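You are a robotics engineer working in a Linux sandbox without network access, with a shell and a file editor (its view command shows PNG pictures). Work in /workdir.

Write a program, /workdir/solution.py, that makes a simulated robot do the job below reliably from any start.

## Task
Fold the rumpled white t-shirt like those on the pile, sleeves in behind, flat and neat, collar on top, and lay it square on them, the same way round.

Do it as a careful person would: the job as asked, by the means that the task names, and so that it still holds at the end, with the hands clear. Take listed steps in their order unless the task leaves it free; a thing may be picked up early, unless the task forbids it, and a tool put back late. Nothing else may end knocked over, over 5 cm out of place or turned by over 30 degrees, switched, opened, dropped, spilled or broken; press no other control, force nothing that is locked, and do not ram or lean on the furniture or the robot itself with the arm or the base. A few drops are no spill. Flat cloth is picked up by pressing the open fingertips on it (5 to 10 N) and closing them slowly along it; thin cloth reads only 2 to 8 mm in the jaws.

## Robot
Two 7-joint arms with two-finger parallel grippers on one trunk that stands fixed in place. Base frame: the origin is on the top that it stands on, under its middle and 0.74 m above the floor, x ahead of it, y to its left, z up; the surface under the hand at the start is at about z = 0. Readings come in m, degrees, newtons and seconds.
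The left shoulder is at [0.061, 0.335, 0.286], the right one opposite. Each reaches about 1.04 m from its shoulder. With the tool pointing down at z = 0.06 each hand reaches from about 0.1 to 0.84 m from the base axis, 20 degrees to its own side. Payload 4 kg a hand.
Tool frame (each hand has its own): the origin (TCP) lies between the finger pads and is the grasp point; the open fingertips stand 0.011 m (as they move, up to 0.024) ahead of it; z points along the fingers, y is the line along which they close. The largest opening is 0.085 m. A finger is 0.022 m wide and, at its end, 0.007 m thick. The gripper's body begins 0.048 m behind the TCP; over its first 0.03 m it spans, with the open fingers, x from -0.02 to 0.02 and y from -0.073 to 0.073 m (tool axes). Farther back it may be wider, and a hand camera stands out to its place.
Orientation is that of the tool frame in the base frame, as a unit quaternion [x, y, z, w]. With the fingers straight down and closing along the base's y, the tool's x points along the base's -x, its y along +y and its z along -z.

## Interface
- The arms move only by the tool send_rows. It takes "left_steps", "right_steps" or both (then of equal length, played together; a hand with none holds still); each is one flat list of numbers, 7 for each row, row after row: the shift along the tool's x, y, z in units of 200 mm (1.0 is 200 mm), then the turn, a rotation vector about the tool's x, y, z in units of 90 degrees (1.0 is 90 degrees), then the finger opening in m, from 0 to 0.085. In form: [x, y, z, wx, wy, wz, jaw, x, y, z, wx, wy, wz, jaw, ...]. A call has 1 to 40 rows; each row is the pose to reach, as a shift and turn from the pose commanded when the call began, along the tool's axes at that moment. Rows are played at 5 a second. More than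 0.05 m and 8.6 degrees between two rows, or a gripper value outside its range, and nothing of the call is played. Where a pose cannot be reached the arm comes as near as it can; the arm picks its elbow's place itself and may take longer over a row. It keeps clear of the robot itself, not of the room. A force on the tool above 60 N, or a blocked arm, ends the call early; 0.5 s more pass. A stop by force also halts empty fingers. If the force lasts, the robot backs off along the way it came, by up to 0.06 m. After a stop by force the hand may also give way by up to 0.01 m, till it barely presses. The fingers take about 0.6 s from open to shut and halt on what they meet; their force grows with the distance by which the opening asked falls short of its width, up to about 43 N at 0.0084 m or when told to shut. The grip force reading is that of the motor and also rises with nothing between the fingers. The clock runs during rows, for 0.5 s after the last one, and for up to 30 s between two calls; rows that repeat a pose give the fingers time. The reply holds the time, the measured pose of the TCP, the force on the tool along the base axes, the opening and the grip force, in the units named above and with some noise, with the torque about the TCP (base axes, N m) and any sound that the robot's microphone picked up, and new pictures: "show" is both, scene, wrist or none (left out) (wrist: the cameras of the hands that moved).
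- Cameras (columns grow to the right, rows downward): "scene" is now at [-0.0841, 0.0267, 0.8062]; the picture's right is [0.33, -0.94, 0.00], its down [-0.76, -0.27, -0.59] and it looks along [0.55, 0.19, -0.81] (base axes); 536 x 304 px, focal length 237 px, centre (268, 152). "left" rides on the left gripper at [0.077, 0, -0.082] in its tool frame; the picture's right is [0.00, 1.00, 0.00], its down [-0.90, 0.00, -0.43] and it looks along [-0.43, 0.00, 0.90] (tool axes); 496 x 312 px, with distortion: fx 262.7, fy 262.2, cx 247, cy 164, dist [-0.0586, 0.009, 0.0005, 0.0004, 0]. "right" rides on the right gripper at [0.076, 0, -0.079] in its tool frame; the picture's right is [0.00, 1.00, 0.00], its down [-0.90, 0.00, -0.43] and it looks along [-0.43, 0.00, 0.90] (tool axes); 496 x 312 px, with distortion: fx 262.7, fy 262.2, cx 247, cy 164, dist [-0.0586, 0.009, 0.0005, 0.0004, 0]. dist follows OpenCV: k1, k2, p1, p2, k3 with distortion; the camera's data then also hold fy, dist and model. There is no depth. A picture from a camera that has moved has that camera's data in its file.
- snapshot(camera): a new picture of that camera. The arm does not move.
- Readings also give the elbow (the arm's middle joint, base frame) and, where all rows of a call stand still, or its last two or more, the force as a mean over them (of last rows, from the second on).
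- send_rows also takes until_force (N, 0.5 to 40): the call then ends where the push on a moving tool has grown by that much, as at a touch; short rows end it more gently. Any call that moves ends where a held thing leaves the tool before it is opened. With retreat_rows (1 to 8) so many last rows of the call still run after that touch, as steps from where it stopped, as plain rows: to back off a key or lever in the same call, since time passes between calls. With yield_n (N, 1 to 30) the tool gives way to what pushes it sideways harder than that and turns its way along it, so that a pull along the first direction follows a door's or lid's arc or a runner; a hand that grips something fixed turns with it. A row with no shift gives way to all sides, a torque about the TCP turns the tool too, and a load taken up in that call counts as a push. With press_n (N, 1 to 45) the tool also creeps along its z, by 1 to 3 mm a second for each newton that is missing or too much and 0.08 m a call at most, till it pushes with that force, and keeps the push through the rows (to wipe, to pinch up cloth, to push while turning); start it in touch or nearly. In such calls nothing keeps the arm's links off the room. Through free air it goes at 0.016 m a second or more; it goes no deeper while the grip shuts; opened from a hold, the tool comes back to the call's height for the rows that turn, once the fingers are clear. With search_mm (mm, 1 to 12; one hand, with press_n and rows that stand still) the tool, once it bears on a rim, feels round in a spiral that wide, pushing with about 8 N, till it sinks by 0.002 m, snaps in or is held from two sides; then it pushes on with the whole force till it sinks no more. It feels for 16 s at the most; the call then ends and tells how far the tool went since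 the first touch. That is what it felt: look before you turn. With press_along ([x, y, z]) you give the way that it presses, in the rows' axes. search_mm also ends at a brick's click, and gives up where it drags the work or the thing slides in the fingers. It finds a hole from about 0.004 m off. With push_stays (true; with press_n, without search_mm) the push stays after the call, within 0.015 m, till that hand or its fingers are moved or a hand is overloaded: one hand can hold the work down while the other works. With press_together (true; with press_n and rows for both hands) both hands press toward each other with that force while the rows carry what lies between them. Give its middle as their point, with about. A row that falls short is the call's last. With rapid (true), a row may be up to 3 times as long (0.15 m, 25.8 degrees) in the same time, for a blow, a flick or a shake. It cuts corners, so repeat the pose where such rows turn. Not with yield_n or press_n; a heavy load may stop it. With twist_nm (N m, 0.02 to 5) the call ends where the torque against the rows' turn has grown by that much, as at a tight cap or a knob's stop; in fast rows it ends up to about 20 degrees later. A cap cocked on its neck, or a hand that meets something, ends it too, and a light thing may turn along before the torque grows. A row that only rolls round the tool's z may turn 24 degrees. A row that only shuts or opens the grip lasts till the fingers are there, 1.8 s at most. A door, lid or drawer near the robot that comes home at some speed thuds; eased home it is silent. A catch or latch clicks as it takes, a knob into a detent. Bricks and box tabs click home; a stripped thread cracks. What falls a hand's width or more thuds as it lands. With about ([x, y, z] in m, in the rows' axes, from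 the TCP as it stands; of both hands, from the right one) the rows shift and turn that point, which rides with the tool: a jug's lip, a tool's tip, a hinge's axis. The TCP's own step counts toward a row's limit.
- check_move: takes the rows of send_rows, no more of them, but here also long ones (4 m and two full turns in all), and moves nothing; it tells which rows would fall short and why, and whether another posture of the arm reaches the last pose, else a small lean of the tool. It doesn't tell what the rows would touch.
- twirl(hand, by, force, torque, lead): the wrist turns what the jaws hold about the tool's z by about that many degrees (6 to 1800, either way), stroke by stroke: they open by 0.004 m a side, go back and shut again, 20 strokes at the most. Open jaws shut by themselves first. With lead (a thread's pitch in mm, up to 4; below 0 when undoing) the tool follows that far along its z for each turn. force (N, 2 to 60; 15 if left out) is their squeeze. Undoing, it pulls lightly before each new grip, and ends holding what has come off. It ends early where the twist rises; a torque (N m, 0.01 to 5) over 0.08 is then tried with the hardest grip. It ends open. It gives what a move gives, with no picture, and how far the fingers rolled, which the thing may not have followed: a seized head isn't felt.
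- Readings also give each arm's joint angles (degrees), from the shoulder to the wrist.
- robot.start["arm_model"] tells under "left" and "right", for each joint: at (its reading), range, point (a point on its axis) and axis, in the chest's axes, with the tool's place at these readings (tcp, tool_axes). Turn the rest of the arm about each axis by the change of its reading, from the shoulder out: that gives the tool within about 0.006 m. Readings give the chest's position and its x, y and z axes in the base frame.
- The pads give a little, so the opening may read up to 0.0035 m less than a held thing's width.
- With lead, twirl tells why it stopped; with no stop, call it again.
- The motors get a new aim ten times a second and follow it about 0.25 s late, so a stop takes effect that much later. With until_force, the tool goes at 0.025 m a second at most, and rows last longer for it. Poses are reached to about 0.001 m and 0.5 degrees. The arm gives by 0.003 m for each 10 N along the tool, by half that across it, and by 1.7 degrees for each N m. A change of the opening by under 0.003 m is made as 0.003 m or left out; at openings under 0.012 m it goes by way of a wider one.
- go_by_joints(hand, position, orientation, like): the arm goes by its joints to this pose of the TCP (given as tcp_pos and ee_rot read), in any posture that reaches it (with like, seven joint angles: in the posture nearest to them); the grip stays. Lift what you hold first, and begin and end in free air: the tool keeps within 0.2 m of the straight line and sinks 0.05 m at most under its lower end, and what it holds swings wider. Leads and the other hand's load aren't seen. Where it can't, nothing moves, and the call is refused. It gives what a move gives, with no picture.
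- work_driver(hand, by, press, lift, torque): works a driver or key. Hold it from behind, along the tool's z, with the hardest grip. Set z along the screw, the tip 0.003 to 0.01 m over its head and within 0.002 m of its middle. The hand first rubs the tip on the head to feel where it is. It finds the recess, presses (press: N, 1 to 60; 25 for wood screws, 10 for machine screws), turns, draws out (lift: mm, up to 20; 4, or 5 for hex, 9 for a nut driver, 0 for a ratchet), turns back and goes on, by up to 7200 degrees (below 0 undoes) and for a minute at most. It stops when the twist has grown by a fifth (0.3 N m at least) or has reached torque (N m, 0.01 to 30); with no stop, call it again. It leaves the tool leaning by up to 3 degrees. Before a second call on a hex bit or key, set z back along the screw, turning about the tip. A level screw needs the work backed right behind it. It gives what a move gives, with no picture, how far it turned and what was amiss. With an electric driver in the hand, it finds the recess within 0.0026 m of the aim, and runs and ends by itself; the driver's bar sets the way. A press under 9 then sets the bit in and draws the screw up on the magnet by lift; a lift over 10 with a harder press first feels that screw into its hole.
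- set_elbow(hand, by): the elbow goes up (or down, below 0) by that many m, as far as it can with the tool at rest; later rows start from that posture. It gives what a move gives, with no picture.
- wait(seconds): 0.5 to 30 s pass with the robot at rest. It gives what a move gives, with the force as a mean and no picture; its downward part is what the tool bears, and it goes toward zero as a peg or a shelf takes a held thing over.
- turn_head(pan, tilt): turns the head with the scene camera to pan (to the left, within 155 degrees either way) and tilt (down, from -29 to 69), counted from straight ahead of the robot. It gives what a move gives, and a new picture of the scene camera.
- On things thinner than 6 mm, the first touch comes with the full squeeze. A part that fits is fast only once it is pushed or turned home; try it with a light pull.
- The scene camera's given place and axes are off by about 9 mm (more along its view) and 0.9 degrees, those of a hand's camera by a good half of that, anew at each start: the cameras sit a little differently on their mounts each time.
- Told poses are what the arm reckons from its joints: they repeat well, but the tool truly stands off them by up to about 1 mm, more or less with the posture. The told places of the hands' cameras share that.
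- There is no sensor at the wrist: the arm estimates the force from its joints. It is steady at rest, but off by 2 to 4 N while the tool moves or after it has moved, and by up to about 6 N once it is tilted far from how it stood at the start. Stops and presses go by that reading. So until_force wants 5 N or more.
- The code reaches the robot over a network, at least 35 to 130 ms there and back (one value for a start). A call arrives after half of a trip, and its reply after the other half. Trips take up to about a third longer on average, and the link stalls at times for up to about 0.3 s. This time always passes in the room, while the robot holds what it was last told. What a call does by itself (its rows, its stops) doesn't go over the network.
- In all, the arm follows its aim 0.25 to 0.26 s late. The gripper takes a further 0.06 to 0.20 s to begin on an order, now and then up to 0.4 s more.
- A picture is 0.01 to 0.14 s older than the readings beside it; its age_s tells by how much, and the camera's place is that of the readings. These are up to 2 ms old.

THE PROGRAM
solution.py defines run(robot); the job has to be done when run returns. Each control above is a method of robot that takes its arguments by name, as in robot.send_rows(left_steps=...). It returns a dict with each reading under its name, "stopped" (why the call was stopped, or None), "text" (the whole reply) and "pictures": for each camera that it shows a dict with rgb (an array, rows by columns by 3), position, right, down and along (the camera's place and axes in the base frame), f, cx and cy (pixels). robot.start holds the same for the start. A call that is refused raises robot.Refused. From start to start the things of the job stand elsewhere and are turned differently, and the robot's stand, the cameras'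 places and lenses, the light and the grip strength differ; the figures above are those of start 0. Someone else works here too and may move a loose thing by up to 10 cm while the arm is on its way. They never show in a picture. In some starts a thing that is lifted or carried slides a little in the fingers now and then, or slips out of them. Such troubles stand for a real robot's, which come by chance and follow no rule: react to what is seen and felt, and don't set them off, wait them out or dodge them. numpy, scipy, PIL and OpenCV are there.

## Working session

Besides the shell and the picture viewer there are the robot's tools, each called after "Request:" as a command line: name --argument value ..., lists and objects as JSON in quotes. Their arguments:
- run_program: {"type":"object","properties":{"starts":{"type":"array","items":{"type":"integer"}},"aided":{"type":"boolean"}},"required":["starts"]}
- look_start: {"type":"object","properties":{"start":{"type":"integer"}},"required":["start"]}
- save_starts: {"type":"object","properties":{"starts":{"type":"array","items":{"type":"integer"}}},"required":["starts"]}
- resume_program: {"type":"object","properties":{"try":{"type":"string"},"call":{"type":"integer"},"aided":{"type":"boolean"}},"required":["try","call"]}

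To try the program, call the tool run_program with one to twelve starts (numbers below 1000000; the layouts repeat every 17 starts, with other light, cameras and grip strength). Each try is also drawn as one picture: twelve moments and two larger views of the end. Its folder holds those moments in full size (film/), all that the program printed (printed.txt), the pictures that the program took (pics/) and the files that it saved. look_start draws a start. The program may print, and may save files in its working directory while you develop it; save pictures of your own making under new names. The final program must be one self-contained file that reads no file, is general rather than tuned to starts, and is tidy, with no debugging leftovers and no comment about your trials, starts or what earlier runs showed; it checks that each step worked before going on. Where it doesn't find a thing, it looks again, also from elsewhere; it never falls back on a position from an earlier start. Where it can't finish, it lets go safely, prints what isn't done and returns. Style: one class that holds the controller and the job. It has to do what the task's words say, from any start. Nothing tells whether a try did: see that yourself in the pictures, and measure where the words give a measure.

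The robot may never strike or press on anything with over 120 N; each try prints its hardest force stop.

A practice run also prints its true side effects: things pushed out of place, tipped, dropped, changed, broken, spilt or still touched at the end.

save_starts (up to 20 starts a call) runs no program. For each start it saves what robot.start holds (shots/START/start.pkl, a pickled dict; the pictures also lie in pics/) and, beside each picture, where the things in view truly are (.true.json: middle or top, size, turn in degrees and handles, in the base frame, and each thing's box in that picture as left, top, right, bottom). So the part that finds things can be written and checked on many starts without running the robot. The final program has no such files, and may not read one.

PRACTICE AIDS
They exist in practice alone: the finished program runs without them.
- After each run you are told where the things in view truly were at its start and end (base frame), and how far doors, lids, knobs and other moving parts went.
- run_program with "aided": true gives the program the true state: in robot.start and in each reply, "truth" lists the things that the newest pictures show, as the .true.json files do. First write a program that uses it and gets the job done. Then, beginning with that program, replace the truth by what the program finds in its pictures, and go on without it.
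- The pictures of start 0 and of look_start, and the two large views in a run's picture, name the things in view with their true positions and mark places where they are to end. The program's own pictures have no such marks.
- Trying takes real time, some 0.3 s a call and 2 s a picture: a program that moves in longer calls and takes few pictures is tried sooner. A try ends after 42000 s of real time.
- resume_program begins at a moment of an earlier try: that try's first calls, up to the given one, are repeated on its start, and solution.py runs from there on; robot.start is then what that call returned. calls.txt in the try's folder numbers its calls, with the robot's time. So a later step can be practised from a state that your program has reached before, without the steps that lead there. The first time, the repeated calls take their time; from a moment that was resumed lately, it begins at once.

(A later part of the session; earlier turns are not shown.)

```bash
cd /workdir && sed -n 420,790p job.py
```

```text
            total = total.reshape(count, keys, 2, n, 2, n).swapaxes(3, 4).reshape(count, keys, 4, n * n)
        least = total.min(-1)
        summed = 0.7 * least.max(1) + 0.3 * least.mean(1)
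        each, key, flips = np.arange(count)[:, None], np.arange(keys), summed.argmin(1)[:, None]
        leans = total[each, key, flips].argmin(-1)
        choices = [(flips, leans)] if len(hands) == 1 else [(flips // 2, leans // n), (flips % 2, leans % n)]
        return summed.min(1), np.stack([p[each, key, flip, lean] for p, (flip, lean) in zip(poses, choices)], 1)

    @staticmethod
    def awkwardness(p):
        """The cost of a lean, which matters most close to the table."""
        return (np.abs(place(p[..., 4:])) / np.where(p[..., 2] < 0.06, 0.33, 1.2)) ** 2

    def rehearse(self, poses, hands, parts):
        """The cost of going through key poses from the best of three elbow places, and the postures to start from."""
        costs, bodies, starts = [], [], []
        for hand, keys in zip(hands, poses.swapaxes(0, 1)):
            way = np.concatenate([keys[:, [0, 0]], between(keys, parts)], 1)[:, None]
            swivels = np.array([[0], [0.6], [-0.6]]) * [-0.6, 0, 1, 0, -0.3, 0, 0] * self.senses[hand]
            q = self.follow(hand, self.posture(hand, keys[:, :1]) + swivels, way)[:, :, 2:]
            cost, body = self.strain(hand, q, way[:, :, 2:])
            cost += over(0.0, q[..., 1] * self.senses[hand][1], 0.25)
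            if len(hands) == 1:
                cost += over(0.28, np.abs(place(way[:, :, 2:]) - BASE[OTHER[hand]]), 0.07)
            costs.append((cost + self.awkwardness(keys).max(1)[:, None, None] + [[0], [0.2], [0.2]]).swapaxes(1, 2))
            bodies.append(body.swapaxes(1, 2))
            starts.append(q[:, :, 0])
        total = costs[0]
        if len(hands) == 2:
            total = (costs[0][..., None] + costs[1][..., None, :] + self.clash(*bodies)).reshape(*total.shape[:2], 9)
        summed = 0.7 * total.max(1) + 0.3 * total.mean(1)
        choices = np.unravel_index(summed.argmin(1), (3,) * len(hands))
        return summed.min(1), np.stack([q[np.arange(len(q)), i] for q, i in zip(starts, choices)], 1)

    def plan(self, at, z, across, sweep=SWEEP):
        """Cost, hands, tool poses and first postures for ways of one or two pinches.

        at, z and across (the line along which the fingers close) are indexed by candidate, pinch and key pose.
        The poses begin with one above the way's beginning; they end with the sweep and one above that.
        """
        at, z, across = (np.pad(part, ((0, 0), (0, 0), (1, 2)), "edge") for part in np.broadcast_arrays(at, z, across))
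        at[..., -2:] += sweep * unit(at[..., -3] - at[..., -4])[..., None]
        z[..., [0, -2, -1]] = np.minimum(z[..., [0, -2, -1]] + [HOVER - FINGER, 0.01, HOVER - FINGER], 0.2)
        count, pinches = at.shape[:2]
        plan = SimpleNamespace(cost=np.full(count, 1e3), hands=np.zeros((count, pinches), object), inward=across[..., 0],
                               poses=np.zeros((*at.shape, 7)), postures=np.zeros((count, pinches, 7)))
        for hands in (HANDS[:pinches], HANDS[::-1][:pinches]):
            reach = np.abs(at - np.array([[BASE[hand]] for hand in hands])).max((1, 2))
            some = np.flatnonzero(reach < 0.95)
            if len(some):
                cost, poses = self.easiest_poses(at[some], z[some], across[some], hands)
                hopeful = cost < np.minimum(plan.cost[some], 3 * FEASIBLE)
                some, poses = some[hopeful], poses[hopeful]
            if len(some):
                cost, postures = self.rehearse(poses, hands, 4)
                better = cost < plan.cost[some]
                for name, found in (("cost", cost), ("poses", poses), ("postures", postures)):
                    vars(plan)[name][some[better]] = found[better]
                plan.hands[some[better]] = hands
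        return plan

    def choose(self, plan, extra=0.0):
        """The best of a plan's candidates, after a finer rehearsal of the likeliest; after mishaps the choice varies."""
        extra = extra + self.random.normal(0, self.doubt, len(plan.cost))
        likely = np.argsort(plan.cost + extra + 1e2 * (plan.cost > FEASIBLE))[:8]
        for i in likely[plan.cost[likely] < 1e3]:
            (plan.cost[i],), (plan.postures[i],) = self.rehearse(plan.poses[[i]], plan.hands[i], 12)
        total = plan.cost + extra + 1e2 * (plan.cost > FEASIBLE)
        best = likely[total[likely].argmin()]
        return SimpleNamespace(index=best, total=total[best], **{name: part[best] for name, part in vars(plan).items()})

    def crowding(self, origin, way, points, margin=0.03):
        """The cost of cloth with these points lying at each of the given places."""
        cells = grid(0.3, 1.2, 0.005)
        room = sample(self.room(cells), cells, origin[:, None] + way[:, None] * points, order=0)
        return over(margin, room, 0.02).max(1) + 0.1 * over(margin, room, 0.02).sum(1)

    def placements(self, points, handled, count, margin=0.03):
        """Roomy places and turns for cloth whose handled points are to be in reach."""
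        spots = grid(0.3, 0.6, 0.015).ravel()
        spots = spots[(self.room(spots) > 0.06) & (spots.real > 0)]
        found = []
        for way in np.exp(1j * np.radians(np.arange(0, 360, 7.5))):
            origin = spots - way * points.mean()
            reach = np.abs((origin[:, None] + way * handled)[..., None] - np.array(list(BASE.values())))
            awkward = over(reach, 0.58, 0.06) + over(0.3, reach, 0.07)
            found.append((origin, np.full(len(origin), way), awkward.min(-1).max(-1) + 0.3 * awkward.mean((-1, -2))))
        origin, way, awkward = (np.array(part) for part in zip(*found))
        crowding = self.crowding(origin.ravel(), way.ravel(), points, margin).reshape(origin.shape)
        picks = []
        for turn, cost in enumerate(crowding + awkward):
            for _ in range(count):
                best = cost.argmin()
                if cost[best] < (crowding + awkward).min() + 20:
                    picks.append((turn, best))
                cost = cost + 2.0 * np.exp(-(np.abs(origin[turn] - origin[turn, best]) / 0.04) ** 2)
                cost[best] = np.inf
        picks = tuple(np.array(picks).T)
        return origin[picks], way[picks], crowding[picks]

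    # ------------------------------------------------------------------ seeing

    def hiders(self, camera):
        """Balls that stand for the parts of the robot that a camera may see."""
        balls = [STAND[STAND[:, 2] < 0.6] + [0, 0, 0, 0.008]]
        for hand in HANDS:
            p = self.pose_of(hand)
            x, z = tool_axes(p)
            joints = [vector(BASE[hand], SHOULDER_Z), np.array(self.now[hand + "_elbow"]), p[:3] - HAND * z]
            links = [np.linspace(a, b, 10) for a, b in zip(joints, joints[1:])]
            if hand == camera:
                y, width = np.cross(z, x), self.now[hand + "_grip_width"]
                balls += [[[*(p[:3] + side * y * (width / 2 + out) + ahead * z), radius]] for side in (1, -1)
                          for ahead, out, radius in ((0.012, 0.004, 0.017), (-0.005, 0.007, 0.019),
                                                     (-0.022, 0.012, 0.022), (-0.04, 0.018, 0.026))]
            else:
                links += [np.linspace(joints[2], p[:3] - 0.03 * z, 8), [p[:3] + 0.06 * x - 0.1 * z]]
            balls += [np.c_[link, np.full(len(link), 0.068)] for link in links]
        return np.concatenate(balls)

    @staticmethod
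    def flattened(picture, cells, z):
        """A picture as it maps onto a level plane, and where it reaches."""
        rays = vector(cells, z) - picture["position"]
        depth = np.maximum(rays @ picture["along"], 1e-3)
        x, y = rays @ picture["right"] / depth, rays @ picture["down"] / depth
        k1, k2, p1, p2, k3 = picture.get("dist", np.zeros(5))
        r2 = np.minimum(x * x + y * y, 2.5)
        gain = 1 + r2 * (k1 + r2 * (k2 + r2 * k3))
        u = picture["cx"] + picture["f"] * (x * gain + 2 * p1 * x * y + p2 * (r2 + 2 * x * x))
        v = picture["cy"] + picture.get("fy", picture["f"]) * (y * gain + p1 * (r2 + 2 * y * y) + 2 * p2 * x * y)
        rows, columns = picture["rgb"].shape[:2]
        inside = (u > 1) & (u < columns - 2) & (v > 1) & (v < rows - 2)
        rgb = cv2.remap(np.asarray(picture["rgb"]), u.astype("f4"), v.astype("f4"), cv2.INTER_LINEAR)
        return rgb.astype("f4"), inside

    def top_view(self, camera, cells, z=0.004, with_pile=True):
        """The newest picture of a camera as seen from above, sorted into table, cloth and print."""
        picture = self.now["pictures"][camera]
        rgb, seen = self.flattened(picture, cells, z)
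        eye, balls = np.asarray(picture["position"]), self.hiders(camera)
        rays = vector(cells[1::3, 1::3], z) - eye
        along = (rays / np.linalg.norm(rays, axis=-1, keepdims=True)) @ (balls[:, :3] - eye).T
        hidden = ((along > 0) & (((balls[:, :3] - eye) ** 2).sum(1) - along ** 2 < balls[:, 3] ** 2)).any(-1)
        seen &= cv2.resize(hidden.astype("f4"), cells.shape) < 0.3
        if camera != "scene" and eye[2] > 0.35:
            self.refine_edges(picture, cells, seen)
        free = self.room(cells, with_pile) > 0.01 if self.edges else np.abs(cells) < 0.35
        off_pile = np.ones(cells.shape)
        if self.pile and with_pile:
            off_pile = box_distance(cells + (place(eye) - cells) * self.pile.top / eye[2], self.pile)
        on_pile, seen = seen & (off_pile < -0.012), seen & (off_pile > 0.008)
        logs = np.log(cv2.GaussianBlur(rgb, (0, 0), 0.7) + 4)
        tint = logs[..., 0] - logs[..., 2] + 1.5j * (logs[..., 1] - (logs[..., 0] + logs[..., 2]) / 2)
        table = seen & free if (seen & free).any() else np.ones_like(seen)
        table = table & (np.abs(tint.real - np.percentile(tint.real[table], 80)) < 0.1)
        tint = tint - np.median(tint.real[table]) - 1j * np.median(tint.imag[table])
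        tint[(rgb[..., 0] > 250) & (rgb[..., 2] < 242) & (np.abs(tint.real + 0.175) < 0.175) & (tint.imag > -0.05)] = 0
        tint[rgb.min(-1) > 245] = WHITE
        seen &= (logs.max(-1) > np.median(logs.max(-1)[table]) - 1.3) | ~free
        off_line = np.abs(tint - np.clip(tint.real / WHITE.real, -0.2, 1.25) * WHITE)
        return SimpleNamespace(cells=cells, rgb=rgb, tint=tint, free=free, visible=seen, seen=seen & free,
                               cloth=np.abs(tint) > 0.21, ink=off_line > 0.17, vacated=on_pile & (np.abs(tint) < 0.12),
                               slant=np.where(seen, np.abs(cells - place(eye)) / eye[2], 9))

    @staticmethod
    def merged(views):
        """One top view that has each cell from the picture that sees it best."""
        best = np.argmin([view.slant for view in views], axis=0)
        rows, columns = np.indices(best.shape)
        return SimpleNamespace(**{name: np.array([vars(view)[name] for view in views])[best, rows, columns]
                                  for name in vars(views[0])})

    @staticmethod
    def blobs(view, least=0.004):
        """The masks of the pieces of cloth in a top view, largest first."""
        cell = abs(view.cells[1, 0] - view.cells[0, 0])
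        mask = grown(grown(grown(view.cloth & view.seen, -1), 3), -2)
        labels, count = ndimage.label(ndimage.binary_fill_holes(mask))
        masks = [labels == i + 1 for i in range(count)]
        masks = [m for m in masks if m.sum() * cell ** 2 > least and grown(m, -round(0.022 / cell)).any()]
        return sorted(masks, key=lambda m: -m.sum())

    def pan_round(self, pans):
        views = []
        for pan in pans:
            self.now = self.robot.turn_head(pan=pan, tilt=58)
            views.append(self.top_view("scene", grid(0.2, 1.15, 0.005), 0.0))
        return views

    @staticmethod
    def warmth(rgb, bare):
        """About 1 on the table, less on the floor and near 0 on walls and cloth, whatever the light's colour."""
        colours = rgb[bare]
        red, _, blue = np.median(colours[colours[:, 0] >= np.median(colours[:, 0])], axis=0)
        return cv2.GaussianBlur(np.maximum(2.7 * rgb[..., 0] / red - 1.7 * rgb[..., 2] / blue, 0), (0, 0), 1)

    def find_table(self):
        """Finds the four edges of the table, and which of them run along a wall."""
        view = self.merged(self.pan_round((-120, -60, 120, 60, 0)))
        warmth = np.where(grown(view.visible, -2), self.warmth(view.rgb, view.seen & ~view.cloth), np.nan)
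        outward, sideways = np.arange(0.03, 1.3, 0.005), np.arange(-1, 1, 0.02)

        def steps(way):
            profile = sample(warmth, view.cells, way * (outward[:, None] + 1j * sideways))
            inner, outer = profile[:-6], profile[6:]
            step = np.clip(np.log((inner + 0.2) / (outer + 0.2)), -0.1, 0.35) - 0.08
            return ndimage.gaussian_filter1d(np.nan_to_num(step * np.clip(4 * inner - 1.8, 0, 1)), 2, axis=0)

        ways = max((np.exp(1j * np.radians(angle + np.arange(0, 360, 90))) for angle in range(90)),
                   key=lambda four: sum(steps(way).sum(1).max() for way in four))
        maps, distances = [steps(way) for way in ways], np.ones(4)
        for i in np.tile(np.argsort([-one.sum(1).max() for one in maps]), 2):
            score = maps[i][:, (sideways > -distances[i - 1]) & (sideways < distances[(i + 1) % 4])].sum(1)
            distances[i] = outward[3 + np.argmax(score / (1 + outward[3:-3]))] if score.max() > 1.2 else 1.2
        gaps = distances[:, None, None] - dot(view.cells, ways[:, None, None])
        for i in range(4):
            beyond = view.visible & (gaps[i] < -0.02) & (gaps[i] > -0.15) & (np.delete(gaps, i, 0).min(0) > 0)
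            self.edges.append((ways[i], distances[i], not beyond.any() or (view.tint.real[beyond] < -0.15).mean() > 0.45))

    def check_walls(self):
        """Looks with a hand camera at the foot of each wall that the arms will work near."""
        for normal, distance, is_wall in list(self.edges):
            spots = normal * (distance - 0.17 + 1j * np.arange(-1, 1, 0.05))
            reach = np.abs(spots[:, None] - list(BASE.values())).min(1)
            spots = spots[(spots.real > 0.25) & (np.abs(reach - 0.52) < 0.1) & (self.room(spots) > 0.1)]
            if is_wall and len(spots):
                spot = spots[np.abs(spots).argmin()]
                self.top_view(self.watch(spot, 0.5), grid(spot, 0.5))

    def refine_edges(self, picture, cells, seen):
        """Moves the table's edges to where a hand camera, which is the more exact, shows them."""
        rgb, bare = self.flattened(picture, cells, 0.0)[0], seen & (self.room(cells) > 0.03)
        if bare.sum() < 2000:
            return
        tint = rgb[..., 0] / (rgb[..., 2] + 1)
        warmth = self.warmth(rgb, bare & (tint >= np.median(tint[bare])))
        seen = np.pad(seen[1:-1, 1:-1], 1)
        offsets, below = np.arange(-0.05, 0.05, 0.002), place(np.asarray(picture["position"]))
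        for i, (normal, distance, is_wall) in enumerate(self.edges):
            lines = normal * (distance + offsets + 1j * (dot(below, 1j * normal) + np.arange(-0.4, 0.4, 0.01))[:, None])
            usable = ((sample(seen, cells, lines, 0) > 0).all(1) & (self.room(lines[:, 0]) > 0.03)
                      & (np.abs(lines[:, 0] - below) < 0.4))
            profile = sample(warmth, cells, lines[usable])
            drop = profile[:, :-6] - profile[:, 6:]
            found = offsets[3 + drop.argmax(1)][drop.max(1) > 0.22 * profile.max(1)]
            if len(found) >= max(20, usable.sum() / 2) and np.ptp(np.percentile(found, [25, 75])) < 0.01:
                self.edges[i] = normal, distance + np.median(found), is_wall

    def likely_places(self):
        """Where cloth may lie: what the head camera shows, then all over the table."""
        view = self.merged(self.pan_round((-45, 45, 0)))
        yield from (view.cells[mask].mean() for mask in self.blobs(view, 0.006))
        spots = grid(0.25, 0.9, 0.3).ravel()
        yield from (spot for spot in sorted(spots, key=lambda s: abs(s - 0.35))
                    if self.room(spot, False) > 0 and min(abs(spot - base) for base in BASE.values()) < 0.8)

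    @staticmethod
    def eye_pose(hand, target, height, farther):
        """The pose from which a hand's camera looks down at a place."""
        camera = BASE[hand] + unit(target - BASE[hand]) * (np.clip(np.abs(target - BASE[hand]), 0.39, 0.66) + farther)
        out = unit(camera - BASE[hand])
        lean = np.arctan2(dot(target - camera, out), height) + np.radians(19)
        return pose(camera + out * (0.082 * np.sin(lean) - 0.077 * np.cos(lean)),
                    height - 0.082 * np.cos(lean) - 0.077 * np.sin(lean), np.angle(out), out * lean, 0.085)

    def watch(self, target, height, hands=HANDS):
        """Brings a hand's camera over a place and takes a picture; returns that hand."""
        options = []
        for hand in hands:
            for farther in (0, 0.06, 0.12):
                eye = self.eye_pose(hand, target, height, farther)
                q = self.follow(hand, self.posture(hand, eye), np.array([eye, eye]))[-1]
                park, cost = self.parking(OTHER[hand], q[None], target)
                cost += self.strain(hand, q, eye)[0] + 8 * farther + abs(place(eye) - place(self.pose_of(hand)))
                cost += over(0.3, abs(target - BASE[hand]), 0.1) + over(abs(target - BASE[hand]), 0.66, 0.1)
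                options.append((cost + self.random.normal(0, self.doubt), hand, {hand: q, OTHER[hand]: park}))
        _, hand, goals = min(options, key=lambda option: option[0])
        self.travel(goals)
        self.move({hand: [changed(self.pose_of(hand), jaw=0.085)]}, "wrist")
        return hand

    @staticmethod
    def box_round(view, mask):
        points = view.cells[border(mask)]
        centre, size, angle = cv2.minAreaRect(np.c_[points.real, points.imag].astype("f4"))
        way = np.exp(1j * np.radians(angle + (90 if size[1] > size[0] else 0)))
        local = (view.cells[mask] - complex(*centre)) / way
        ends = [np.percentile(part, [0.5, 99.5]) for part in (local.real, local.imag)]
        length, width = (np.ptp(end) + 2 * CELL for end in ends)
        return SimpleNamespace(centre=complex(*centre) + way * complex(ends[0].mean(), ends[1].mean()), way=way,
                               length=length, width=width, fill=mask.sum() * CELL ** 2 / (size[0] * size[1]))

    def find_pile(self):
        """Finds the pile's outline, height and collar side; its way points to the collar."""
        for spot in self.likely_places():
            with self.recovering():
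                hand = self.watch(spot, 0.5)
                view = self.top_view(hand, grid(spot, 0.5), 0.03)
                boxes = [self.box_round(view, mask) for mask in self.blobs(view, 0.012)]
                for box in sorted(boxes, key=lambda b: -b.fill):
                    if box.fill > 0.8 and self.measure_pile(box.centre):
                        return
        raise Stuck("the pile of folded shirts was not found")

    def measure_pile(self, centre):
        """Measures what may be the pile, from above and from aside; returns whether it is."""
        hand = self.watch(centre, 0.42)
        box, above = self.pile_in_view(hand, centre, 0.04), self.now["pictures"][hand]
        if box:
            aside = centre + 1j * unit(centre - BASE[hand]) * np.array([0.13, -0.13])
            self.watch(aside[np.abs(aside - 0.4).argmin()], 0.42, [hand])
            cells = grid(box.centre, 0.15)
            top = self.height_from(above, self.now["pictures"][hand], cells, box_distance(cells, box) < -0.025)
            self.pile = top and self.pile_in_view(self.watch(box.centre, 0.42, [hand]), box.centre, top)
        return bool(self.pile)

    def pile_in_view(self, hand, centre, top):
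        cells = grid(centre, 0.35)
        view = self.top_view(hand, cells, top - 0.005, with_pile=False)
        mask = min(self.blobs(view, 0.012), key=lambda m: abs(cells[m].mean() - centre), default=None)
        box = None if mask is None else self.box_round(view, mask)
        if not box or box.fill < 0.88 or not 0.14 < box.width < box.length < 0.35 or abs(box.centre - centre) > 0.15:
            return None
        ink = view.ink & grown(mask, -4)
        if ink.any() and dot(cells[ink].mean() - box.centre, box.way) > 0:
            box.way = -box.way
        box.top = top
        return box

    def pile_has_moved(self):
        """Measures the pile's place again."""
        before = self.pile
        for _ in range(2):
            last = self.pile
            box = self.pile_in_view(self.watch(last.centre, 0.42), last.centre, last.top)
            if box and abs(box.length - last.length) < 0.02 and abs(box.width - last.width) < 0.02:
                self.pile = box
            if abs(self.pile.centre - last.centre) < 0.03:
                break
        moved = abs(self.pile.centre - before.centre) + 0.15 * abs(self.pile.way - before.way) > 0.015
        if moved:
            self.folding_places = None
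        return moved

    def height_from(self, one, other, cells, mask):
        """The height at which two pictures of a level surface agree best; None if they agree at none."""
        heights, scores = np.arange(0.005, 0.15, 0.002), []
        for z in heights:
            a, b = (self.flattened(picture, cells, z)[0] for picture in (one, other))
            a, b = ((cv2.GaussianBlur(im, (0, 0), 1) / (cv2.GaussianBlur(im, (0, 0), 6) + 1))[mask] for im in (a, b))
            scores.append(np.corrcoef(a.ravel(), b.ravel())[0, 1])
        return heights[np.argmax(scores)] if max(scores) > max(0.6, np.median(scores) + 0.2) else None

    def outlined(self, view, mask):
        """Adds one blob to a view, with the points of its outline that are plainly seen."""
        ring = border(mask)
        view.mask, view.ring, view.plain = mask, view.cells[ring], grown(view.seen, -3)[ring]
        view.outline, view.centre = view.ring[view.plain], view.cells[mask].mean()
        view.cut = view.ring[grown(view.free & ~view.seen, 3)[ring] & grown(view.free, -8)[ring]]
        return view

    def look(self, height=0.56, z=0.004):
        """A top view of the whole shirt, whose edges are taken to lie at z."""
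        for spots in ([] if self.last_seen is None else [self.last_seen], self.likely_places()):
            for spot in spots:
                views, cells, target, view = [], grid(spot, 0.55), spot, None
                while len(views) < 3:
                    views.append(self.top_view(self.watch(target, height), cells, z))
                    if views[-1].vacated.sum() * CELL ** 2 > 0.002 and self.pile_has_moved():
                        raise Mishap("the pile has moved")
```

```bash
cd /workdir && sed -n 790,1090p job.py
```

```text
                        raise Mishap("the pile has moved")
                    whole = self.merged(views)
                    masks = self.blobs(whole, 0.008)
                    if not masks:
                        break
                    view = self.outlined(whole, masks[0])
                    if len(view.cut) < 8 and abs(view.centre - spot) < 0.12 + len(views) - 1:
                        break
                    target = view.centre
                    if len(view.cut) >= 8:
                        target = (view.cut[len(view.cut) // 4] + view.cut.mean()) / 2
                if view and len(view.outline) > 40:
                    self.view, self.last_seen, view.z = view, view.centre, z
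                    return view
        raise Stuck("the shirt was not found")

    # ------------------------------------------------------- reading the shirt

    def pattern_distance(self, at):
        return sample(self.pattern_field, self.pattern_cells, at)

    @staticmethod
    def mirrored(at, normal, offset):
        return at - 2 * normal * (dot(at - MIDDLE, normal) - offset)

    def creased_distance(self, at, normal, offset):
        """Signed distance to the outline of a shirt that is folded over along one line."""
        both = np.minimum(self.pattern_distance(at), self.pattern_distance(self.mirrored(at, normal, offset)))
        return np.maximum(both, dot(at - MIDDLE, normal) - offset)

    def list_creases(self):
        """Lines along which the shirt may lie folded over, with its middle and area then."""
        cells, creases = grid(MIDDLE, 0.36, 0.01).ravel(), []
        lines = [(angle, offset) for angle in np.radians(np.arange(0, 360, 10)) for offset in np.arange(0, 0.22, 0.02)]
        for angle, offset in lines + [(0, 0.5)]:
            inside = self.creased_distance(cells, np.exp(1j * angle), offset) < 0
            creases.append((angle, offset, cells[inside].mean(), inside.sum() * 1e-4))
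        return [np.array(column) for column in zip(*creases)]

    @staticmethod
    def fitted(view, distance, guess):
        """Fits origin, turn and further numbers of a shape to the outline in a view."""
        def misses(p, at):
            return distance((at - complex(p[0], p[1])) * np.exp(-1j * p[2]), *p[3:])
        p = optimize.least_squares(misses, guess, args=(view.outline[::3],), loss="cauchy", f_scale=0.005,
                                   diff_step=None, x_scale=0.05, max_nfev=40).x
        near = view.seen[::2, ::2] & (np.abs(view.cells[::2, ::2] - view.centre) < 0.45)
        model, real = misses(p, view.cells[::2, ::2][near]) < 0, view.mask[::2, ::2][near]
        return SimpleNamespace(origin=complex(p[0], p[1]), way=np.exp(1j * p[2]), rest=p[3:],
                               match=(model & real).sum() / max(1, (model | real).sum()),
                               miss=np.minimum(np.abs(misses(p, view.outline)), 0.02).mean())

    def recognise(self, view):
        """The shirt that explains a view best, flat or folded over along one line."""
        area = view.mask.sum() * CELL ** 2
        angle, offset, middle, size = self.creases
        near = np.argsort(np.abs(np.log(size / area / 1.05)))[:220]
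        angle, offset, middle = angle[near], offset[near], middle[near]
        points = view.outline[np.linspace(0, len(view.outline) - 1, 50).astype(int)] - view.centre
        turns = np.radians(np.arange(0, 360, 7.5))
        local = points * np.exp(-1j * turns)[:, None, None] + middle[:, None]
        misses = np.abs(self.creased_distance(local, np.exp(1j * angle)[:, None], offset[:, None])).mean(-1)
        fits = []
        for _ in range(14):
            turn, i = np.unravel_index(misses.argmin(), misses.shape)
            origin = view.centre - middle[i] * np.exp(1j * turns[turn])
            fits.append(self.fitted(view, lambda at, a, d: self.creased_distance(at, np.exp(1j * a), d),
                                    [origin.real, origin.imag, turns[turn], angle[i], offset[i]]))
            misses[np.ix_(np.cos(turns - turns[turn]) > 0.95,
                          (np.cos(angle - angle[i]) > 0.9) & (np.abs(offset - offset[i]) < 0.05))] = 9
        return min(fits, key=lambda fit: fit.miss - 0.03 * fit.match)

    def flat_fit(self, view):
        """The flat shirt that comes nearest to a view."""
        turns = np.radians(np.arange(0, 360, 7.5))
        local = (view.outline[::6] - view.centre) * np.exp(-1j * turns)[:, None] + MIDDLE
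        misses = np.abs(self.pattern_distance(local)).mean(1)
        dips = np.flatnonzero((misses <= np.roll(misses, 1)) & (misses <= np.roll(misses, -1)))
        origins = view.centre - MIDDLE * np.exp(1j * turns)
        return min((self.fitted(view, self.pattern_distance, [origins[i].real, origins[i].imag, turns[i]])
                    for i in dips), key=lambda fit: fit.miss - 0.03 * fit.match)

    @staticmethod
    def edge_near(view, at, inward, limit=0.05):
        """Where a line toward the cloth meets its edge near a place; None if it does not."""
        line = at + inward * np.arange(-limit, limit + 0.02, 0.001)
        covered = sample(view.mask, view.cells, line[:, None] + inward * 1j * np.array([-0.006, 0, 0.006])).mean(1) > 0.5
        starts = np.flatnonzero(~covered[:-21] & covered[1:-20] & covered[20:-1])
        return line[min(starts, key=lambda i: abs(line[i] - at))] if len(starts) else None

    def pairs_to_hold(self, view, fit):
        """Shoulders or hem corners that lie free, and which way their front will face when lifted."""
        normal, offset = np.exp(1j * fit.rest[0]), fit.rest[1]
        pairs = []
        for name, (spot, sense, _) in HOLDS.items():
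            spots = np.array([spot, np.conj(spot)])
            bites = spots + sense * BITE
            beyond, opposite = dot(bites - MIDDLE, normal) - offset, self.mirrored(bites, normal, offset)
            covered = (self.pattern_distance(opposite) < 0) & (np.abs(opposite.imag) < HALF_WIDTH) & (np.abs(beyond) > 0.04)
            if covered.any() or (beyond.min() < -0.015 and beyond.max() > 0.015):
                continue
            lies = (lambda at: self.mirrored(at, normal, offset)) if beyond.sum() > 0 else (lambda at: at)
            inward = fit.way * unit(lies(bites[0]) - lies(spots[0]))
            edges = [self.edge_near(view, fit.origin + fit.way * lies(s), inward) for s in spots]
            if None in edges:
                continue
            local = lies((view.cells[view.ink & grown(view.mask, -2)] - fit.origin) / fit.way)
            chest = (local.real > 0.17) & (local.real < (0.36 if name == "shoulders" else 0.25))
            face_up = chest.sum() * CELL ** 2 > 1.2e-4
            pairs.append(SimpleNamespace(name=name, held=np.array(edges) + BITE * inward, inward=inward,
                                         front=inward if face_up else -inward))
        return pairs

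    def grips_on_outline(self, view):
        """Places on the outline to pinch, their inward directions, and how much each looks like a cuff or hem."""
        ring = ndimage.gaussian_filter1d(view.ring.real, 2, mode="wrap") + 1j * ndimage.gaussian_filter1d(
            view.ring.imag, 2, mode="wrap")
        inward = 1j * unit(np.roll(ring, -6) - np.roll(ring, 6))
        if sample(view.mask, view.cells, ring + 0.008 * inward).mean() < 0.5:
            inward = -inward
        patch = ring[:, None, None] + inward[:, None, None] * (
            np.arange(0.002, 0.026, 0.001)[:, None] + 1j * np.linspace(-0.016, 0.016, 9))
        shade = sample(np.log(view.rgb.max(-1) + 4), view.cells, patch)
        line = np.minimum(shade[:, :-8], shade[:, 8:]) - shade[:, 4:-4]
        stitched = np.clip(np.percentile(line, 30, axis=2).max(1) / 0.08, 0, 1)
        disc = grid(0, 0.045, 0.006).ravel()
        bulk = sample(view.mask, view.cells, ring[:, None] + disc[np.abs(disc) < 0.045]).mean(1)
        firm = sample(view.mask, view.cells, patch[:, -8:]).mean((1, 2)) > 0.9
        merit = np.where(view.plain & firm, stitched + 2 * (0.5 - bulk), -9)
        peaks = np.flatnonzero(merit == ndimage.maximum_filter1d(merit, 15, mode="wrap"))
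        best = peaks[np.argsort(-merit[peaks])[:8]]
        return ring[best], inward[best], merit[best]

    # ---------------------------------------------------------------- handling

    def holds(self, hand):
        return self.jaw[hand] == 0 and self.now[hand + "_grip_width"] > 0.0008

    def still_there(self, hand):
        """Whether the newest picture of a hand shows the cloth below it where it was seen before."""
        below = place(self.pose_of(hand))
        cells = grid(below, 0.2)
        view = self.top_view(hand, cells, self.view.z)
        cloth, seen = (sample(mask, self.view.cells, cells, 0) > 0 for mask in (self.view.mask, self.view.seen))
        known = view.seen & seen & (np.abs(cells - below) < 0.09)
        return (known & np.where(view.cloth, ~grown(cloth, 4), grown(cloth, -4))).sum() <= 0.06 * known.sum()

    @staticmethod
    def pinching(p, inward, width, gap):
        """The pose at which the fingertips, that far apart, stand gap over the table with the inner one at p."""
        lean = abs(place(p[4:]))
        ahead = np.interp(width, [0, 0.03, 0.05], [FINGER, 0.0232, 0.0205])
        return changed(p, -inward * width / 2, ahead * np.cos(lean) + 0.009 * np.sin(lean) + gap, width)

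    def approach(self, choice, opening):
        """Brings the open fingers over their places, parks an idle arm and makes sure that the work can be done."""
        if choice.cost > FEASIBLE:
            raise Mishap("the arms cannot do that where the shirt lies")
        goals, hovers = {}, {}
        for hand, poses, q in zip(choice.hands, choice.poses, choice.postures):
            goals[hand], hovers[hand] = q, [changed(poses[0], jaw=opening)]
            if len(choice.hands) == 1:
                passed = self.follow(hand, q, between(poses, 5))
                goals[OTHER[hand]] = self.parking(OTHER[hand], passed, place(poses[0]))[0]
        self.travel(goals)
        self.move(hovers, "wrist")
        if not all(self.still_there(hand) for hand in choice.hands):
            raise Mishap("the shirt has moved")
        if not self.in_reach(dict(zip(choice.hands, choice.poses[:, 1:]))):
            raise Mishap("the arms would fall short")

    def pinch(self, choice, gap, opening):
        """Presses the open fingertips on the cloth and closes the outer finger toward the inner one."""
        empty = {hand: (poses[1], inward) for hand, poses, inward in zip(choice.hands, choice.poses, choice.inward)}

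        def go(*stages):
            self.move({hand: [self.pinching(*spot, share * opening, gap + above) for share, above in stages]
                       for hand, spot in empty.items()})

        for _ in range(3):
            go((1, 0.02), (1, 0.005), (1, 0), (1, 0), (0.74, 0), (0.48, 0), (0, 0), (0, 0), (0, 0))
            empty = {hand: (changed(p, 0.005 * inward), inward) for hand, (p, inward) in empty.items()
                     if not self.holds(hand)}
            if not empty:
                return
            go((0, 0.02), (1, 0.02))
            gap -= 0.001
        raise Mishap("the cloth was not caught")

    def handle(self, choice, gap=0.0005, opening=0.03):
        """Pinches the cloth, takes it along the chosen ways and lets it go."""
        self.approach(choice, opening)
        self.pinch(choice, gap, opening)
        self.trail, ways = dict(zip(choice.hands, choice.poses[:, 1:-2])), {}
        for hand, poses in zip(choice.hands, choice.poses):
            end, swept, lifted = (changed(p, jaw=opening) for p in poses[-3:])
            ways[hand] = [*poses[2:-2], poses[-3], end, changed((end + swept) / 2, z=end[2] + 0.002), swept, lifted]
        self.move(ways)
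        self.trail, self.doubt = {}, 0.0

    @contextmanager
    def recovering(self):
        """After a mishap in the steps within, frees the hands for another try."""
        try:
            yield
        except Mishap as mishap:
            print("trying again:", mishap)
            self.let_go()

    def let_go(self):
        """Takes held cloth back the way it came, opens the hands and raises them."""
        trail, self.trail = self.trail, {}
        self.doubt = min(self.doubt + 0.7, 2.8)
        try:
            if any(self.holds(hand) for hand in trail):
                fine = {hand: between(poses, 8) for hand, poses in trail.items()}
                reached = sum(np.linalg.norm(poses[:, :3] - self.pose_of(hand)[:3], axis=1)
                              for hand, poses in fine.items()).argmin()
                self.move({hand: [changed(p, z=max(p[2], 0.05)) for p in poses[[reached, *range(reached // 8 * 8, -1, -8)]]]
                           for hand, poses in fine.items()})
        except Mishap as mishap:
            print("letting go here:", mishap)
        for hand in HANDS:
            p = changed(self.pose_of(hand), jaw=max(self.jaw[hand], 0.05))
            try:
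                self.move({hand: [p, changed(p, z=max(p[2], HOVER))]})
            except Mishap as mishap:
                print(f"the {hand} hand stays low:", mishap)

    @staticmethod
    def laying(held, inward, lifted, end, way, turn, drop, drag, stretch=0.0):
        """Ways on which two hands lift cloth that then hangs by drop, turn it and draw it down flat along way."""
        centre, low, high = held.mean(), FINGER + drop + 0.025, FINGER + drop + 0.05
        start = end - way * (drop + drag)
        centres = np.stack([np.full(len(end), centre), lifted, (lifted + start) / 2, start, end - 0.05 * way, end], 1)
        turns = np.exp(1j * np.angle(turn)[:, None] * np.array([0, 0.3, 0.65, 1, 1, 1]))[:, None]
        apart = (held - centre)[:, None] + unit(held - centre)[:, None] * stretch * np.array([0, 0.3, 0.5, 0.5, 0.5, 0.5])
        return (centres[:, None] + apart * turns,
                np.array([FINGER, high, high, low, 0.06, FINGER + 0.008]), inward[:, None] * turns)

    # ------------------------------------------------------------ spreading out

    def draw_out(self, view, grips):
        """Hangs the shirt up by one of the grips on its edge and draws it down in a line; returns that end's place."""
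        edge, inward, merit = grips
        strip = (np.linspace(-0.05, 0.48, 12)[:, None] + 1j * np.array([-0.08, 0, 0.08])).ravel()
        tip, way, cost = self.placements(strip, np.array([0, 0.46]), 4)
        cost += self.plan(tip[:, None, None] + way[:, None, None] * np.array([[0.03], [0.44]]), FINGER,
                          way[:, None, None] * np.array([[1], [-1]])).cost
        lines = tip[:, None] + way[:, None] * np.array([-0.06, 0.2, 0.42, 0.46])
        heights = np.array([FINGER, 0.3, 0.56, 0.33, 0.08, FINGER + 0.008])
        dragging = self.plan(lines[:, None], heights[2:], way[:, None, None]).cost + np.abs(tip - view.centre)
        line, grip = combinations(np.argsort(cost + dragging)[:30], np.arange(len(edge)))
        held = edge[grip] + BITE * inward[grip]
        at = np.c_[held, (view.centre + 0.6 * held + 0.4 * lines[line, 0]) / 2, lines[line]]
        across = inward[grip, None] * np.exp(1j * np.angle(-way[line] / inward[grip])[:, None] * [0, 0.25, 0.55, 0.85, 1, 1])
        choice = self.choose(self.plan(at[:, None], heights, across[:, None]),
                             cost[line] - 6 * merit[grip] + over(0.03, self.room(edge[grip]), 0.01))
        best = line[choice.index]
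        self.handle(choice)
        self.last_seen = tip[best] + 0.23 * way[best]
        return lines[best, -1] + 0.04 * way[best]

    @staticmethod
    def far_ends(view, near):
        """The two ends of a drawn-out shirt, the one near a place first, and the ways into the cloth there."""
        far = view.ring[np.abs(view.ring - near).argmax()]
        tips = np.array([view.ring[np.argmax(np.abs(view.ring - far) - 0.3 * np.abs(view.ring - near))], far])
        inward = np.array([unit(view.cells[view.mask & (np.abs(view.cells - tip) < 0.05)].mean() - tip) for tip in tips])
        return tips + 0.004 * inward, inward

    def spreading_places(self):
        """Places where a shirt held by two far ends can be laid so that its other corners come within reach."""
        points = (np.linspace(-0.32, 0.02, 7)[:, None] + 1j * np.linspace(-0.2, 0.2, 9)).ravel()
        origin, way, cost = self.placements(points, np.array([0.21j, -0.21j, -0.28 + 0.14j, -0.28 - 0.14j]), 3, 0.02)
        for pair, inward in (([-0.27 + 0.135j, -0.27 - 0.135j], 1), ([-0.11 + 0.17j, -0.26 - 0.03j], 0.8 - 0.6j),
                             ([-0.11 - 0.17j, -0.26 + 0.03j], 0.8 + 0.6j)):
            at = origin[:, None, None] + way[:, None, None] * np.array(pair)[:, None]
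            cost = cost + 0.5 * np.minimum(self.plan(at, FINGER, inward * way[:, None, None]).cost, 3 * FEASIBLE)
        best = np.argsort(cost)[:70]
        return origin[best], way[best], cost[best]

    def open_up(self, view, ends, inward):
        """Lifts the shirt by its two far ends and lays it out between the hands."""
        held = ends + BITE * inward
        line, places = unit(held[0] - held[1]), self.spreading_places()
        index, lifted = combinations(np.arange(len(places[0])), [held.mean(), (held.mean() + EASY_SPOT) / 2])
        origin, way, cost = (part[index] for part in places)
        turn = 1j * way / line * np.sign(dot(1j * way, line) + 1e-6)
        choice = self.choose(self.plan(*self.laying(held, inward, lifted, origin, way, turn, 0.29, 0.07)),
                             cost + np.abs(origin - 0.3 * way - held.mean()) + 5 * np.abs(lifted - held.mean()))
        self.handle(choice)
        self.last_seen = origin[choice.index] - 0.14 * way[choice.index]

    def folding_cost(self, origin, way):
        """How hard each step is for a shirt that lies face down at each of the given places."""
        origin, way, line = origin[:, None, None], way[:, None, None], self.pile.width / 2
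        steps = [self.side_fold(np.array([0.035 + HALF_WIDTH * 1j * side, 0.305 + 0.24j * side]), side, line)
                 for side in (1, -1)] + [self.half_fold(np.array([1j, -1j]) * (line - 0.025), LENGTH)]
        costs = [self.plan(origin + way * at[:, [0, 2, -1]], z[..., [0, 2, -1]], way * across).cost for at, z, across in steps]
        sense = 1 if self.CARRY_HEM else -1
```

```bash
cd /workdir && sed -n 1090,1360p job.py
```

```text
        sense = 1 if self.CARRY_HEM else -1
        stacking = self.plan_stacking((origin + way * (0.21 + 0.108 * sense)).ravel(), sense * way.ravel(), 0.22)
        return np.array(costs + [stacking.cost.reshape(2, -1).min(0)])

    def shirt_points(self):
        points = grid(MIDDLE, 0.3, 0.05).ravel()
        return np.concatenate([points[self.pattern_distance(points) < 0], PATTERN, np.linspace(-0.14j, 0.14j, 6) - 0.015])

    def places_to_lay(self, name):
        """Good places to fold the shirt at, with lengths of drag, if it is laid there by the named corners."""
        if self.folding_places is None:
            handled = np.array([0.03 + 0.12j, 0.03 - 0.12j, 0.3 + 0.2j, 0.3 - 0.2j, 0.38])
            origin, way, cost = self.placements(self.shirt_points(), handled, 8, 0.025)
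            self.folding_places = origin, way, cost + self.folding_cost(origin, way).sum(0)
        index, drag = combinations(np.argsort(self.folding_places[2])[:130], [0.065, 0.13])
        origin, way, cost = (part[index] for part in self.folding_places)
        spot, sense, drop = HOLDS[name]
        held = np.array([spot, np.conj(spot)]) + sense * BITE
        at = held[:, None] + sense * (drop + drag)[:, None, None] * np.array([1, 0])
        cost = cost + self.crowding(origin + way * at[:, :, 0].mean(1), way, np.array([-0.16j, 0, 0.16j]), 0.0) - 20 * drag
        descent = self.plan(origin[:, None, None] + way[:, None, None] * at, FINGER + np.array([drop + 0.025, 0.008]),
                            way[:, None, None]).cost
        best = np.argsort(cost + descent)[:60]
        return origin[best], way[best], drag[best], cost[best]

    def lay_face_down(self, view, pairs, wanted):
        """Lifts the shirt by a pair of corners and lays it face down where it can be folded; returns the pair's name."""
        options = []
        for pair in pairs:
            (spot, sense, drop), places = HOLDS[pair.name], self.places_to_lay(pair.name)
            above = (pair.held.mean() + 2 * view.centre) / 3
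            index, lifted = combinations(np.arange(len(places[0])), [above, pair.held.mean(), (above + EASY_SPOT) / 2, EASY_SPOT])
            origin, way, drag, cost = (part[index] for part in places)
            line = unit(pair.held[0] - pair.held[1])
            front = 1j * line * np.sign(dot(pair.front, 1j * line))
            plan = self.plan(*self.laying(pair.held, np.full(2, pair.inward), lifted, origin + way * (spot.real + sense * BITE),
                                          -sense * way, -sense * way / front, drop, drag, 0.008))
            plan.middle, plan.drag = origin + MIDDLE * way, drag
            cost = cost + 8 * (pair.name != wanted) + 5 * np.abs(lifted - above) + np.abs(plan.middle - view.centre)
            options.append((pair.name, self.choose(plan, cost)))
        name, choice = min(options, key=lambda option: option[1].total)
        self.handle(choice)
        self.last_seen = choice.middle
        return name

    def flaws(self, view, shirt):
        """How far a shirt is from lying flat on its face where it can be folded: 1 is just good, infinite will not do."""
        local = (view.cells - shirt.origin) / shirt.way
        body = (np.abs(local.imag) < HALF_WIDTH) & (np.abs(local.real - MIDDLE) < 0.25)
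        body[body] = self.pattern_distance(local[body]) < -0.006
        judged = body & (view.seen | (self.room(view.cells) < -0.005))

        def bare(part):
            return 1 - view.mask[judged & part].mean() if (judged & part).any() else 0.0

        inner = grown(view.mask, -5)
        if (bare(body) > 0.06 or shirt.match < 0.8 or bare(local.real > 0.36) > 0.3
                or (view.ink & inner).sum() * CELL ** 2 > 1.2e-4):
            return {"shape": np.inf}
        grooves = cv2.morphologyEx(cv2.GaussianBlur(np.log(view.rgb[..., 2] + 4), (0, 0), 1.3), cv2.MORPH_BLACKHAT,
                                   cv2.getStructuringElement(cv2.MORPH_ELLIPSE, (9, 9))) > 0.06
        middle = inner & (np.abs(local.imag) < 0.115) & (np.abs(local.real - 0.2) < 0.168)
        return {"pleats": grooves[middle].sum() * CELL ** 2 / 0.0016,
                "corners": max(bare((side * local.imag > 0.11) & (local.real < 0.06)) for side in (1, -1)) / 0.35,
                "ends": max(sum(bare((np.abs(local.imag - side * 0.06) < 0.04) & end) for end in (
                    local.real < 0.04, local.real > 0.375)) for side in (1, -1)) / 0.3,
                "place": (self.folding_cost(np.array([shirt.origin]), np.array([shirt.way])).max() / FEASIBLE) ** 2}

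    def spread_out(self):
        """Works on the shirt till it lies flat on its face; returns its place."""
        drawn_end, draws, lays, held_by = None, 0, 0, None
        for _ in range(24):
            with self.recovering():
                view = self.look()
                if drawn_end is not None and self.doubt < 2:
                    ends, inward = self.far_ends(view, drawn_end)
                    if abs(ends[0] - ends[1]) > 0.42 - 0.03 * draws:
                        self.open_up(view, ends, inward)
                        drawn_end = None
                    else:
                        drawn_end, draws = self.draw_out(view, (ends[1:], inward[1:], np.zeros(1))), draws + 1
                    continue
                shirt = self.flat_fit(view)
                worst = max(self.flaws(view, shirt).values())
                if worst < 1 + 0.35 * max(lays - 2, 0) + 0.2 * self.doubt and (held_by == "hem" or lays > 2 or self.doubt > 1):
                    return shirt
                fit = self.recognise(view)
                pairs = self.pairs_to_hold(view, fit) if fit.match > 0.8 and view.mask.sum() * CELL ** 2 > 0.06 else []
                if pairs and self.doubt < 2 and (lays % 5 < 4 or worst < 3):
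                    held_by = self.lay_face_down(view, pairs, "shoulders" if held_by == "hem" else "hem")
                    lays += 1
                else:
                    drawn_end = self.draw_out(view, self.grips_on_outline(view))
                    draws, lays, held_by = 0, lays + (lays % 5 == 4), None
        raise Stuck("the shirt could not be spread out flat")

    # ----------------------------------------------------------------- folding

    CARRY_HEM, PACKET_BITE = True, 0.028

    @staticmethod
    def side_fold(edges, side, line):
        """Ways on the shirt that turn points of one side over the line at that distance from its middle."""
        radius = np.maximum(side * edges.imag - SIDE_BITE - line, 0.01)[:, None]
        angles = np.radians([0, 45, 90, 135, 180])
        across = line + radius * np.cos(angles) - 0.012 * angles / np.pi
        z = FINGER + (0.75 * radius + 0.008) * np.sin(angles) + 0.012 * angles / np.pi
        return edges.real[:, None] + 1j * side * across, z, -1j * side

    def half_fold(self, edges, other_end):
        """Ways on the shirt that take one end over to the other."""
        sense = 1 if self.CARRY_HEM else -1
        held = edges + sense * BITE
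        goal = other_end - (0.028 if self.CARRY_HEM else 0.04) - sense * BITE
        angles = np.radians([0, 45, 90, 135, 180])
        radius = (goal - held.real)[:, None] / 2
        z = FINGER + 0.75 * np.abs(radius) * np.sin(angles) + 0.018 * angles / np.pi
        return held[:, None] + radius * (1 - np.cos(angles)), z, sense

    def fold(self, shirt, gap, *ways):
        """Follows the first of the ways on the shirt that the arms can do, pinching square to the edge or askew."""
        for at, z, inward in ways:
            twists = np.array(list(product((0, 0.35, -0.35), repeat=len(at))))[..., None]
            plan = self.plan(shirt.origin + shirt.way * at, z, shirt.way * inward * np.exp(1j * twists))
            choice = self.choose(plan, 4 * np.abs(twists).sum((1, 2)))
            if choice.cost <= FEASIBLE and self.doubt < 2:
                break
        self.handle(choice, gap)

    @staticmethod
    def sticking_out(view, shirt, side, line):
        """The points of the hem and of the sleeve that lie well beyond a fold line."""
        local = (view.cells[view.mask] - shirt.origin) / shirt.way
        edges = []
        for part in (local[np.abs(local.real - local.real[np.abs(local.imag) < line].min() - 0.035) < 0.012],
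                     local[local.real > 0.2]):
            outmost = np.percentile(side * part.imag, 99.8 if len(part) > 3000 else 99) if len(part) else 0
            if outmost > line + 0.018:
                edges.append(part.real[side * part.imag > outmost - 0.02].mean() + 1j * side * outmost)
        return np.array(edges)

    def refit(self, view, way, *guesses):
        """The place of a shirt with sides folded in, from guesses of how far its two sides reach."""
        def distance(at, one, other):
            return np.max([self.pattern_distance(at), at.imag - one, -at.imag - other], axis=0)

        fits = []
        for reach in guesses:
            origin = view.centre - way * self.pattern_cells[distance(self.pattern_cells, *reach) < 0].mean()
            fits.append(self.fitted(view, distance, [origin.real, origin.imag, np.angle(way), *reach]))
        shirt = min(fits, key=lambda fit: fit.miss - 0.03 * fit.match)
        if shirt.match < 0.78:
            raise Misshapen("the shirt lost its shape")
        return shirt

    def fold_sides(self, shirt):
        """Folds one side and then the other onto the back, till nothing sticks out."""
        half, folds, view = self.pile.width / 2 - 0.002, 0, self.view
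        for _ in range(10):
            with self.recovering():
                if view is None:
                    view = self.look()
                    shirt = self.refit(view, shirt.way, *product((half, 0.3), repeat=2))
                seen, view = view, None
                for side, other in zip((1, -1), shirt.rest[::-1] if len(shirt.rest) else (1, 1)):
                    line = np.clip(2 * half - other, half - 0.008, half + 0.008) if other < half + 0.025 else half
                    edges = self.sticking_out(seen, shirt, side, line if folds < 2 else max(line, half))
                    if len(edges):
                        break
                else:
                    return shirt
                if folds == 5:
                    break
                self.fold(shirt, 0.0005, *(self.side_fold(some, side, line) for some in (edges, edges[-1:])))
                folds += 1
        raise Misshapen("the sides do not stay folded")

    def fold_in_half(self, shirt):
        """Folds the strip in half; returns the way to the packet's open end."""
        sense, view = 1 if self.CARRY_HEM else -1, self.view
        strip_area = view.mask.sum()
        for _ in range(5):
            with self.recovering():
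                if view is None:
                    view = self.look()
                    if view.mask.sum() < 0.7 * strip_area:
                        return sense * shirt.way
                    shirt = self.refit(view, shirt.way, shirt.rest)
                seen, view = view, None
                local = (seen.cells[seen.mask] - shirt.origin) / shirt.way
                ends = np.percentile(local.real, [0.5, 99.8])
                end = ends[1 - int(self.CARRY_HEM)]
                sides = np.percentile(local.imag[np.abs(local.real - end) < 0.06], [2, 98]) + [0.021, -0.021]
                edges = [self.edge_near(seen, shirt.origin + shirt.way * (end + 1j * across), sense * shirt.way)
                         for across in (*sides, sides.mean())]
                if None in edges:
                    break
                edges = (np.array(edges) - shirt.origin) / shirt.way
                self.fold(shirt, 0.0015, *(self.half_fold(some, ends[int(self.CARRY_HEM)]) for some in (edges[:2], edges[2:])))
                self.last_seen = shirt.origin + shirt.way * (MIDDLE + sense * 0.1)
                return sense * shirt.way
        raise Misshapen("the shirt could not be folded in half")

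    def packet(self, way):
        """Looks at the folded shirt; the way of its box points to its open end."""
        view = self.look(0.42, 0.018)
        box = self.box_round(view, view.mask)
        quarter = np.round(np.angle(way / box.way) / (np.pi / 2))
        if quarter % 2:
            box.length, box.width = box.width, box.length
        box.way *= 1j ** quarter
        if box.fill < 0.8 or abs(box.length - self.pile.length) > 0.05 or abs(box.width - self.pile.width) > 0.04:
            raise Misshapen("the folded shirt is out of shape")
        return box

    def plan_stacking(self, centre, way, length):
        """Plans to lift packets by the middle of their fold, turn them either way and draw them down onto the pile."""
        pile, bite = self.pile, self.PACKET_BITE
        held, end = centre - way * (length / 2 - bite), pile.centre - pile.way * (length / 2 - 0.75 * bite)
        drop = length - bite / 2
        high = pile.top + FINGER + drop + 0.025
        lifted, start = held + way * drop * 0.6, end + pile.way * (drop + 0.05)
        at = np.stack(np.broadcast_arrays(held, lifted, (lifted + start) / 2, start, end + 0.04 * pile.way, end), 1)
        z = np.array([FINGER, high, high, high, pile.top + 0.07, pile.top + FINGER + 0.016])
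        short = np.angle(pile.way / way * (-1 if self.CARRY_HEM else 1))
        turn = np.concatenate([short, short - 2 * np.pi * np.sign(short)])
        across = np.tile(way, 2)[:, None] * np.exp(1j * turn[:, None] * np.array([0, 0.25, 0.62, 1, 1, 1]))
        return self.plan(np.tile(at, (2, 1))[:, None], z, across[:, None], 0.0)

    def stack(self, way):
        for _ in range(5):
            with self.recovering():
                self.pile_has_moved()
                box = self.packet(way)
                plan = self.plan_stacking(np.array([box.centre]), np.array([box.way]), box.length)
                self.handle(self.choose(plan, np.array([0, 0.5])), 0.004, self.PACKET_BITE + 0.008)
                return
        raise Misshapen("the folded shirt could not be taken to the pile")

    def inspect(self):
        hand = self.watch(self.pile.centre, 0.42)
        view = self.top_view(hand, grid(self.pile.centre, 0.3), self.pile.top + 0.015, with_pile=False)
        mask = self.blobs(view)[0]
        local = (view.cells[mask] - self.pile.centre) / self.pile.way
        return [np.percentile(part, [0.3, 99.7]) for part in (local.real, local.imag)]

    def run(self):
        try:
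            self.find_table()
            with self.recovering():
                self.check_walls()
            self.find_pile()
            for _ in range(3):
                try:
                    self.stack(self.fold_in_half(self.fold_sides(self.spread_out())))
                    self.inspect()
                    return
                except Misshapen as fault:
                    print("starting over:", fault)
            raise Stuck("the shirt could not be folded neatly")
        except (Stuck, Mishap) as problem:
            self.let_go()
            print("not done:", problem)


def run(robot):
    ShirtFolder(robot).run()
```

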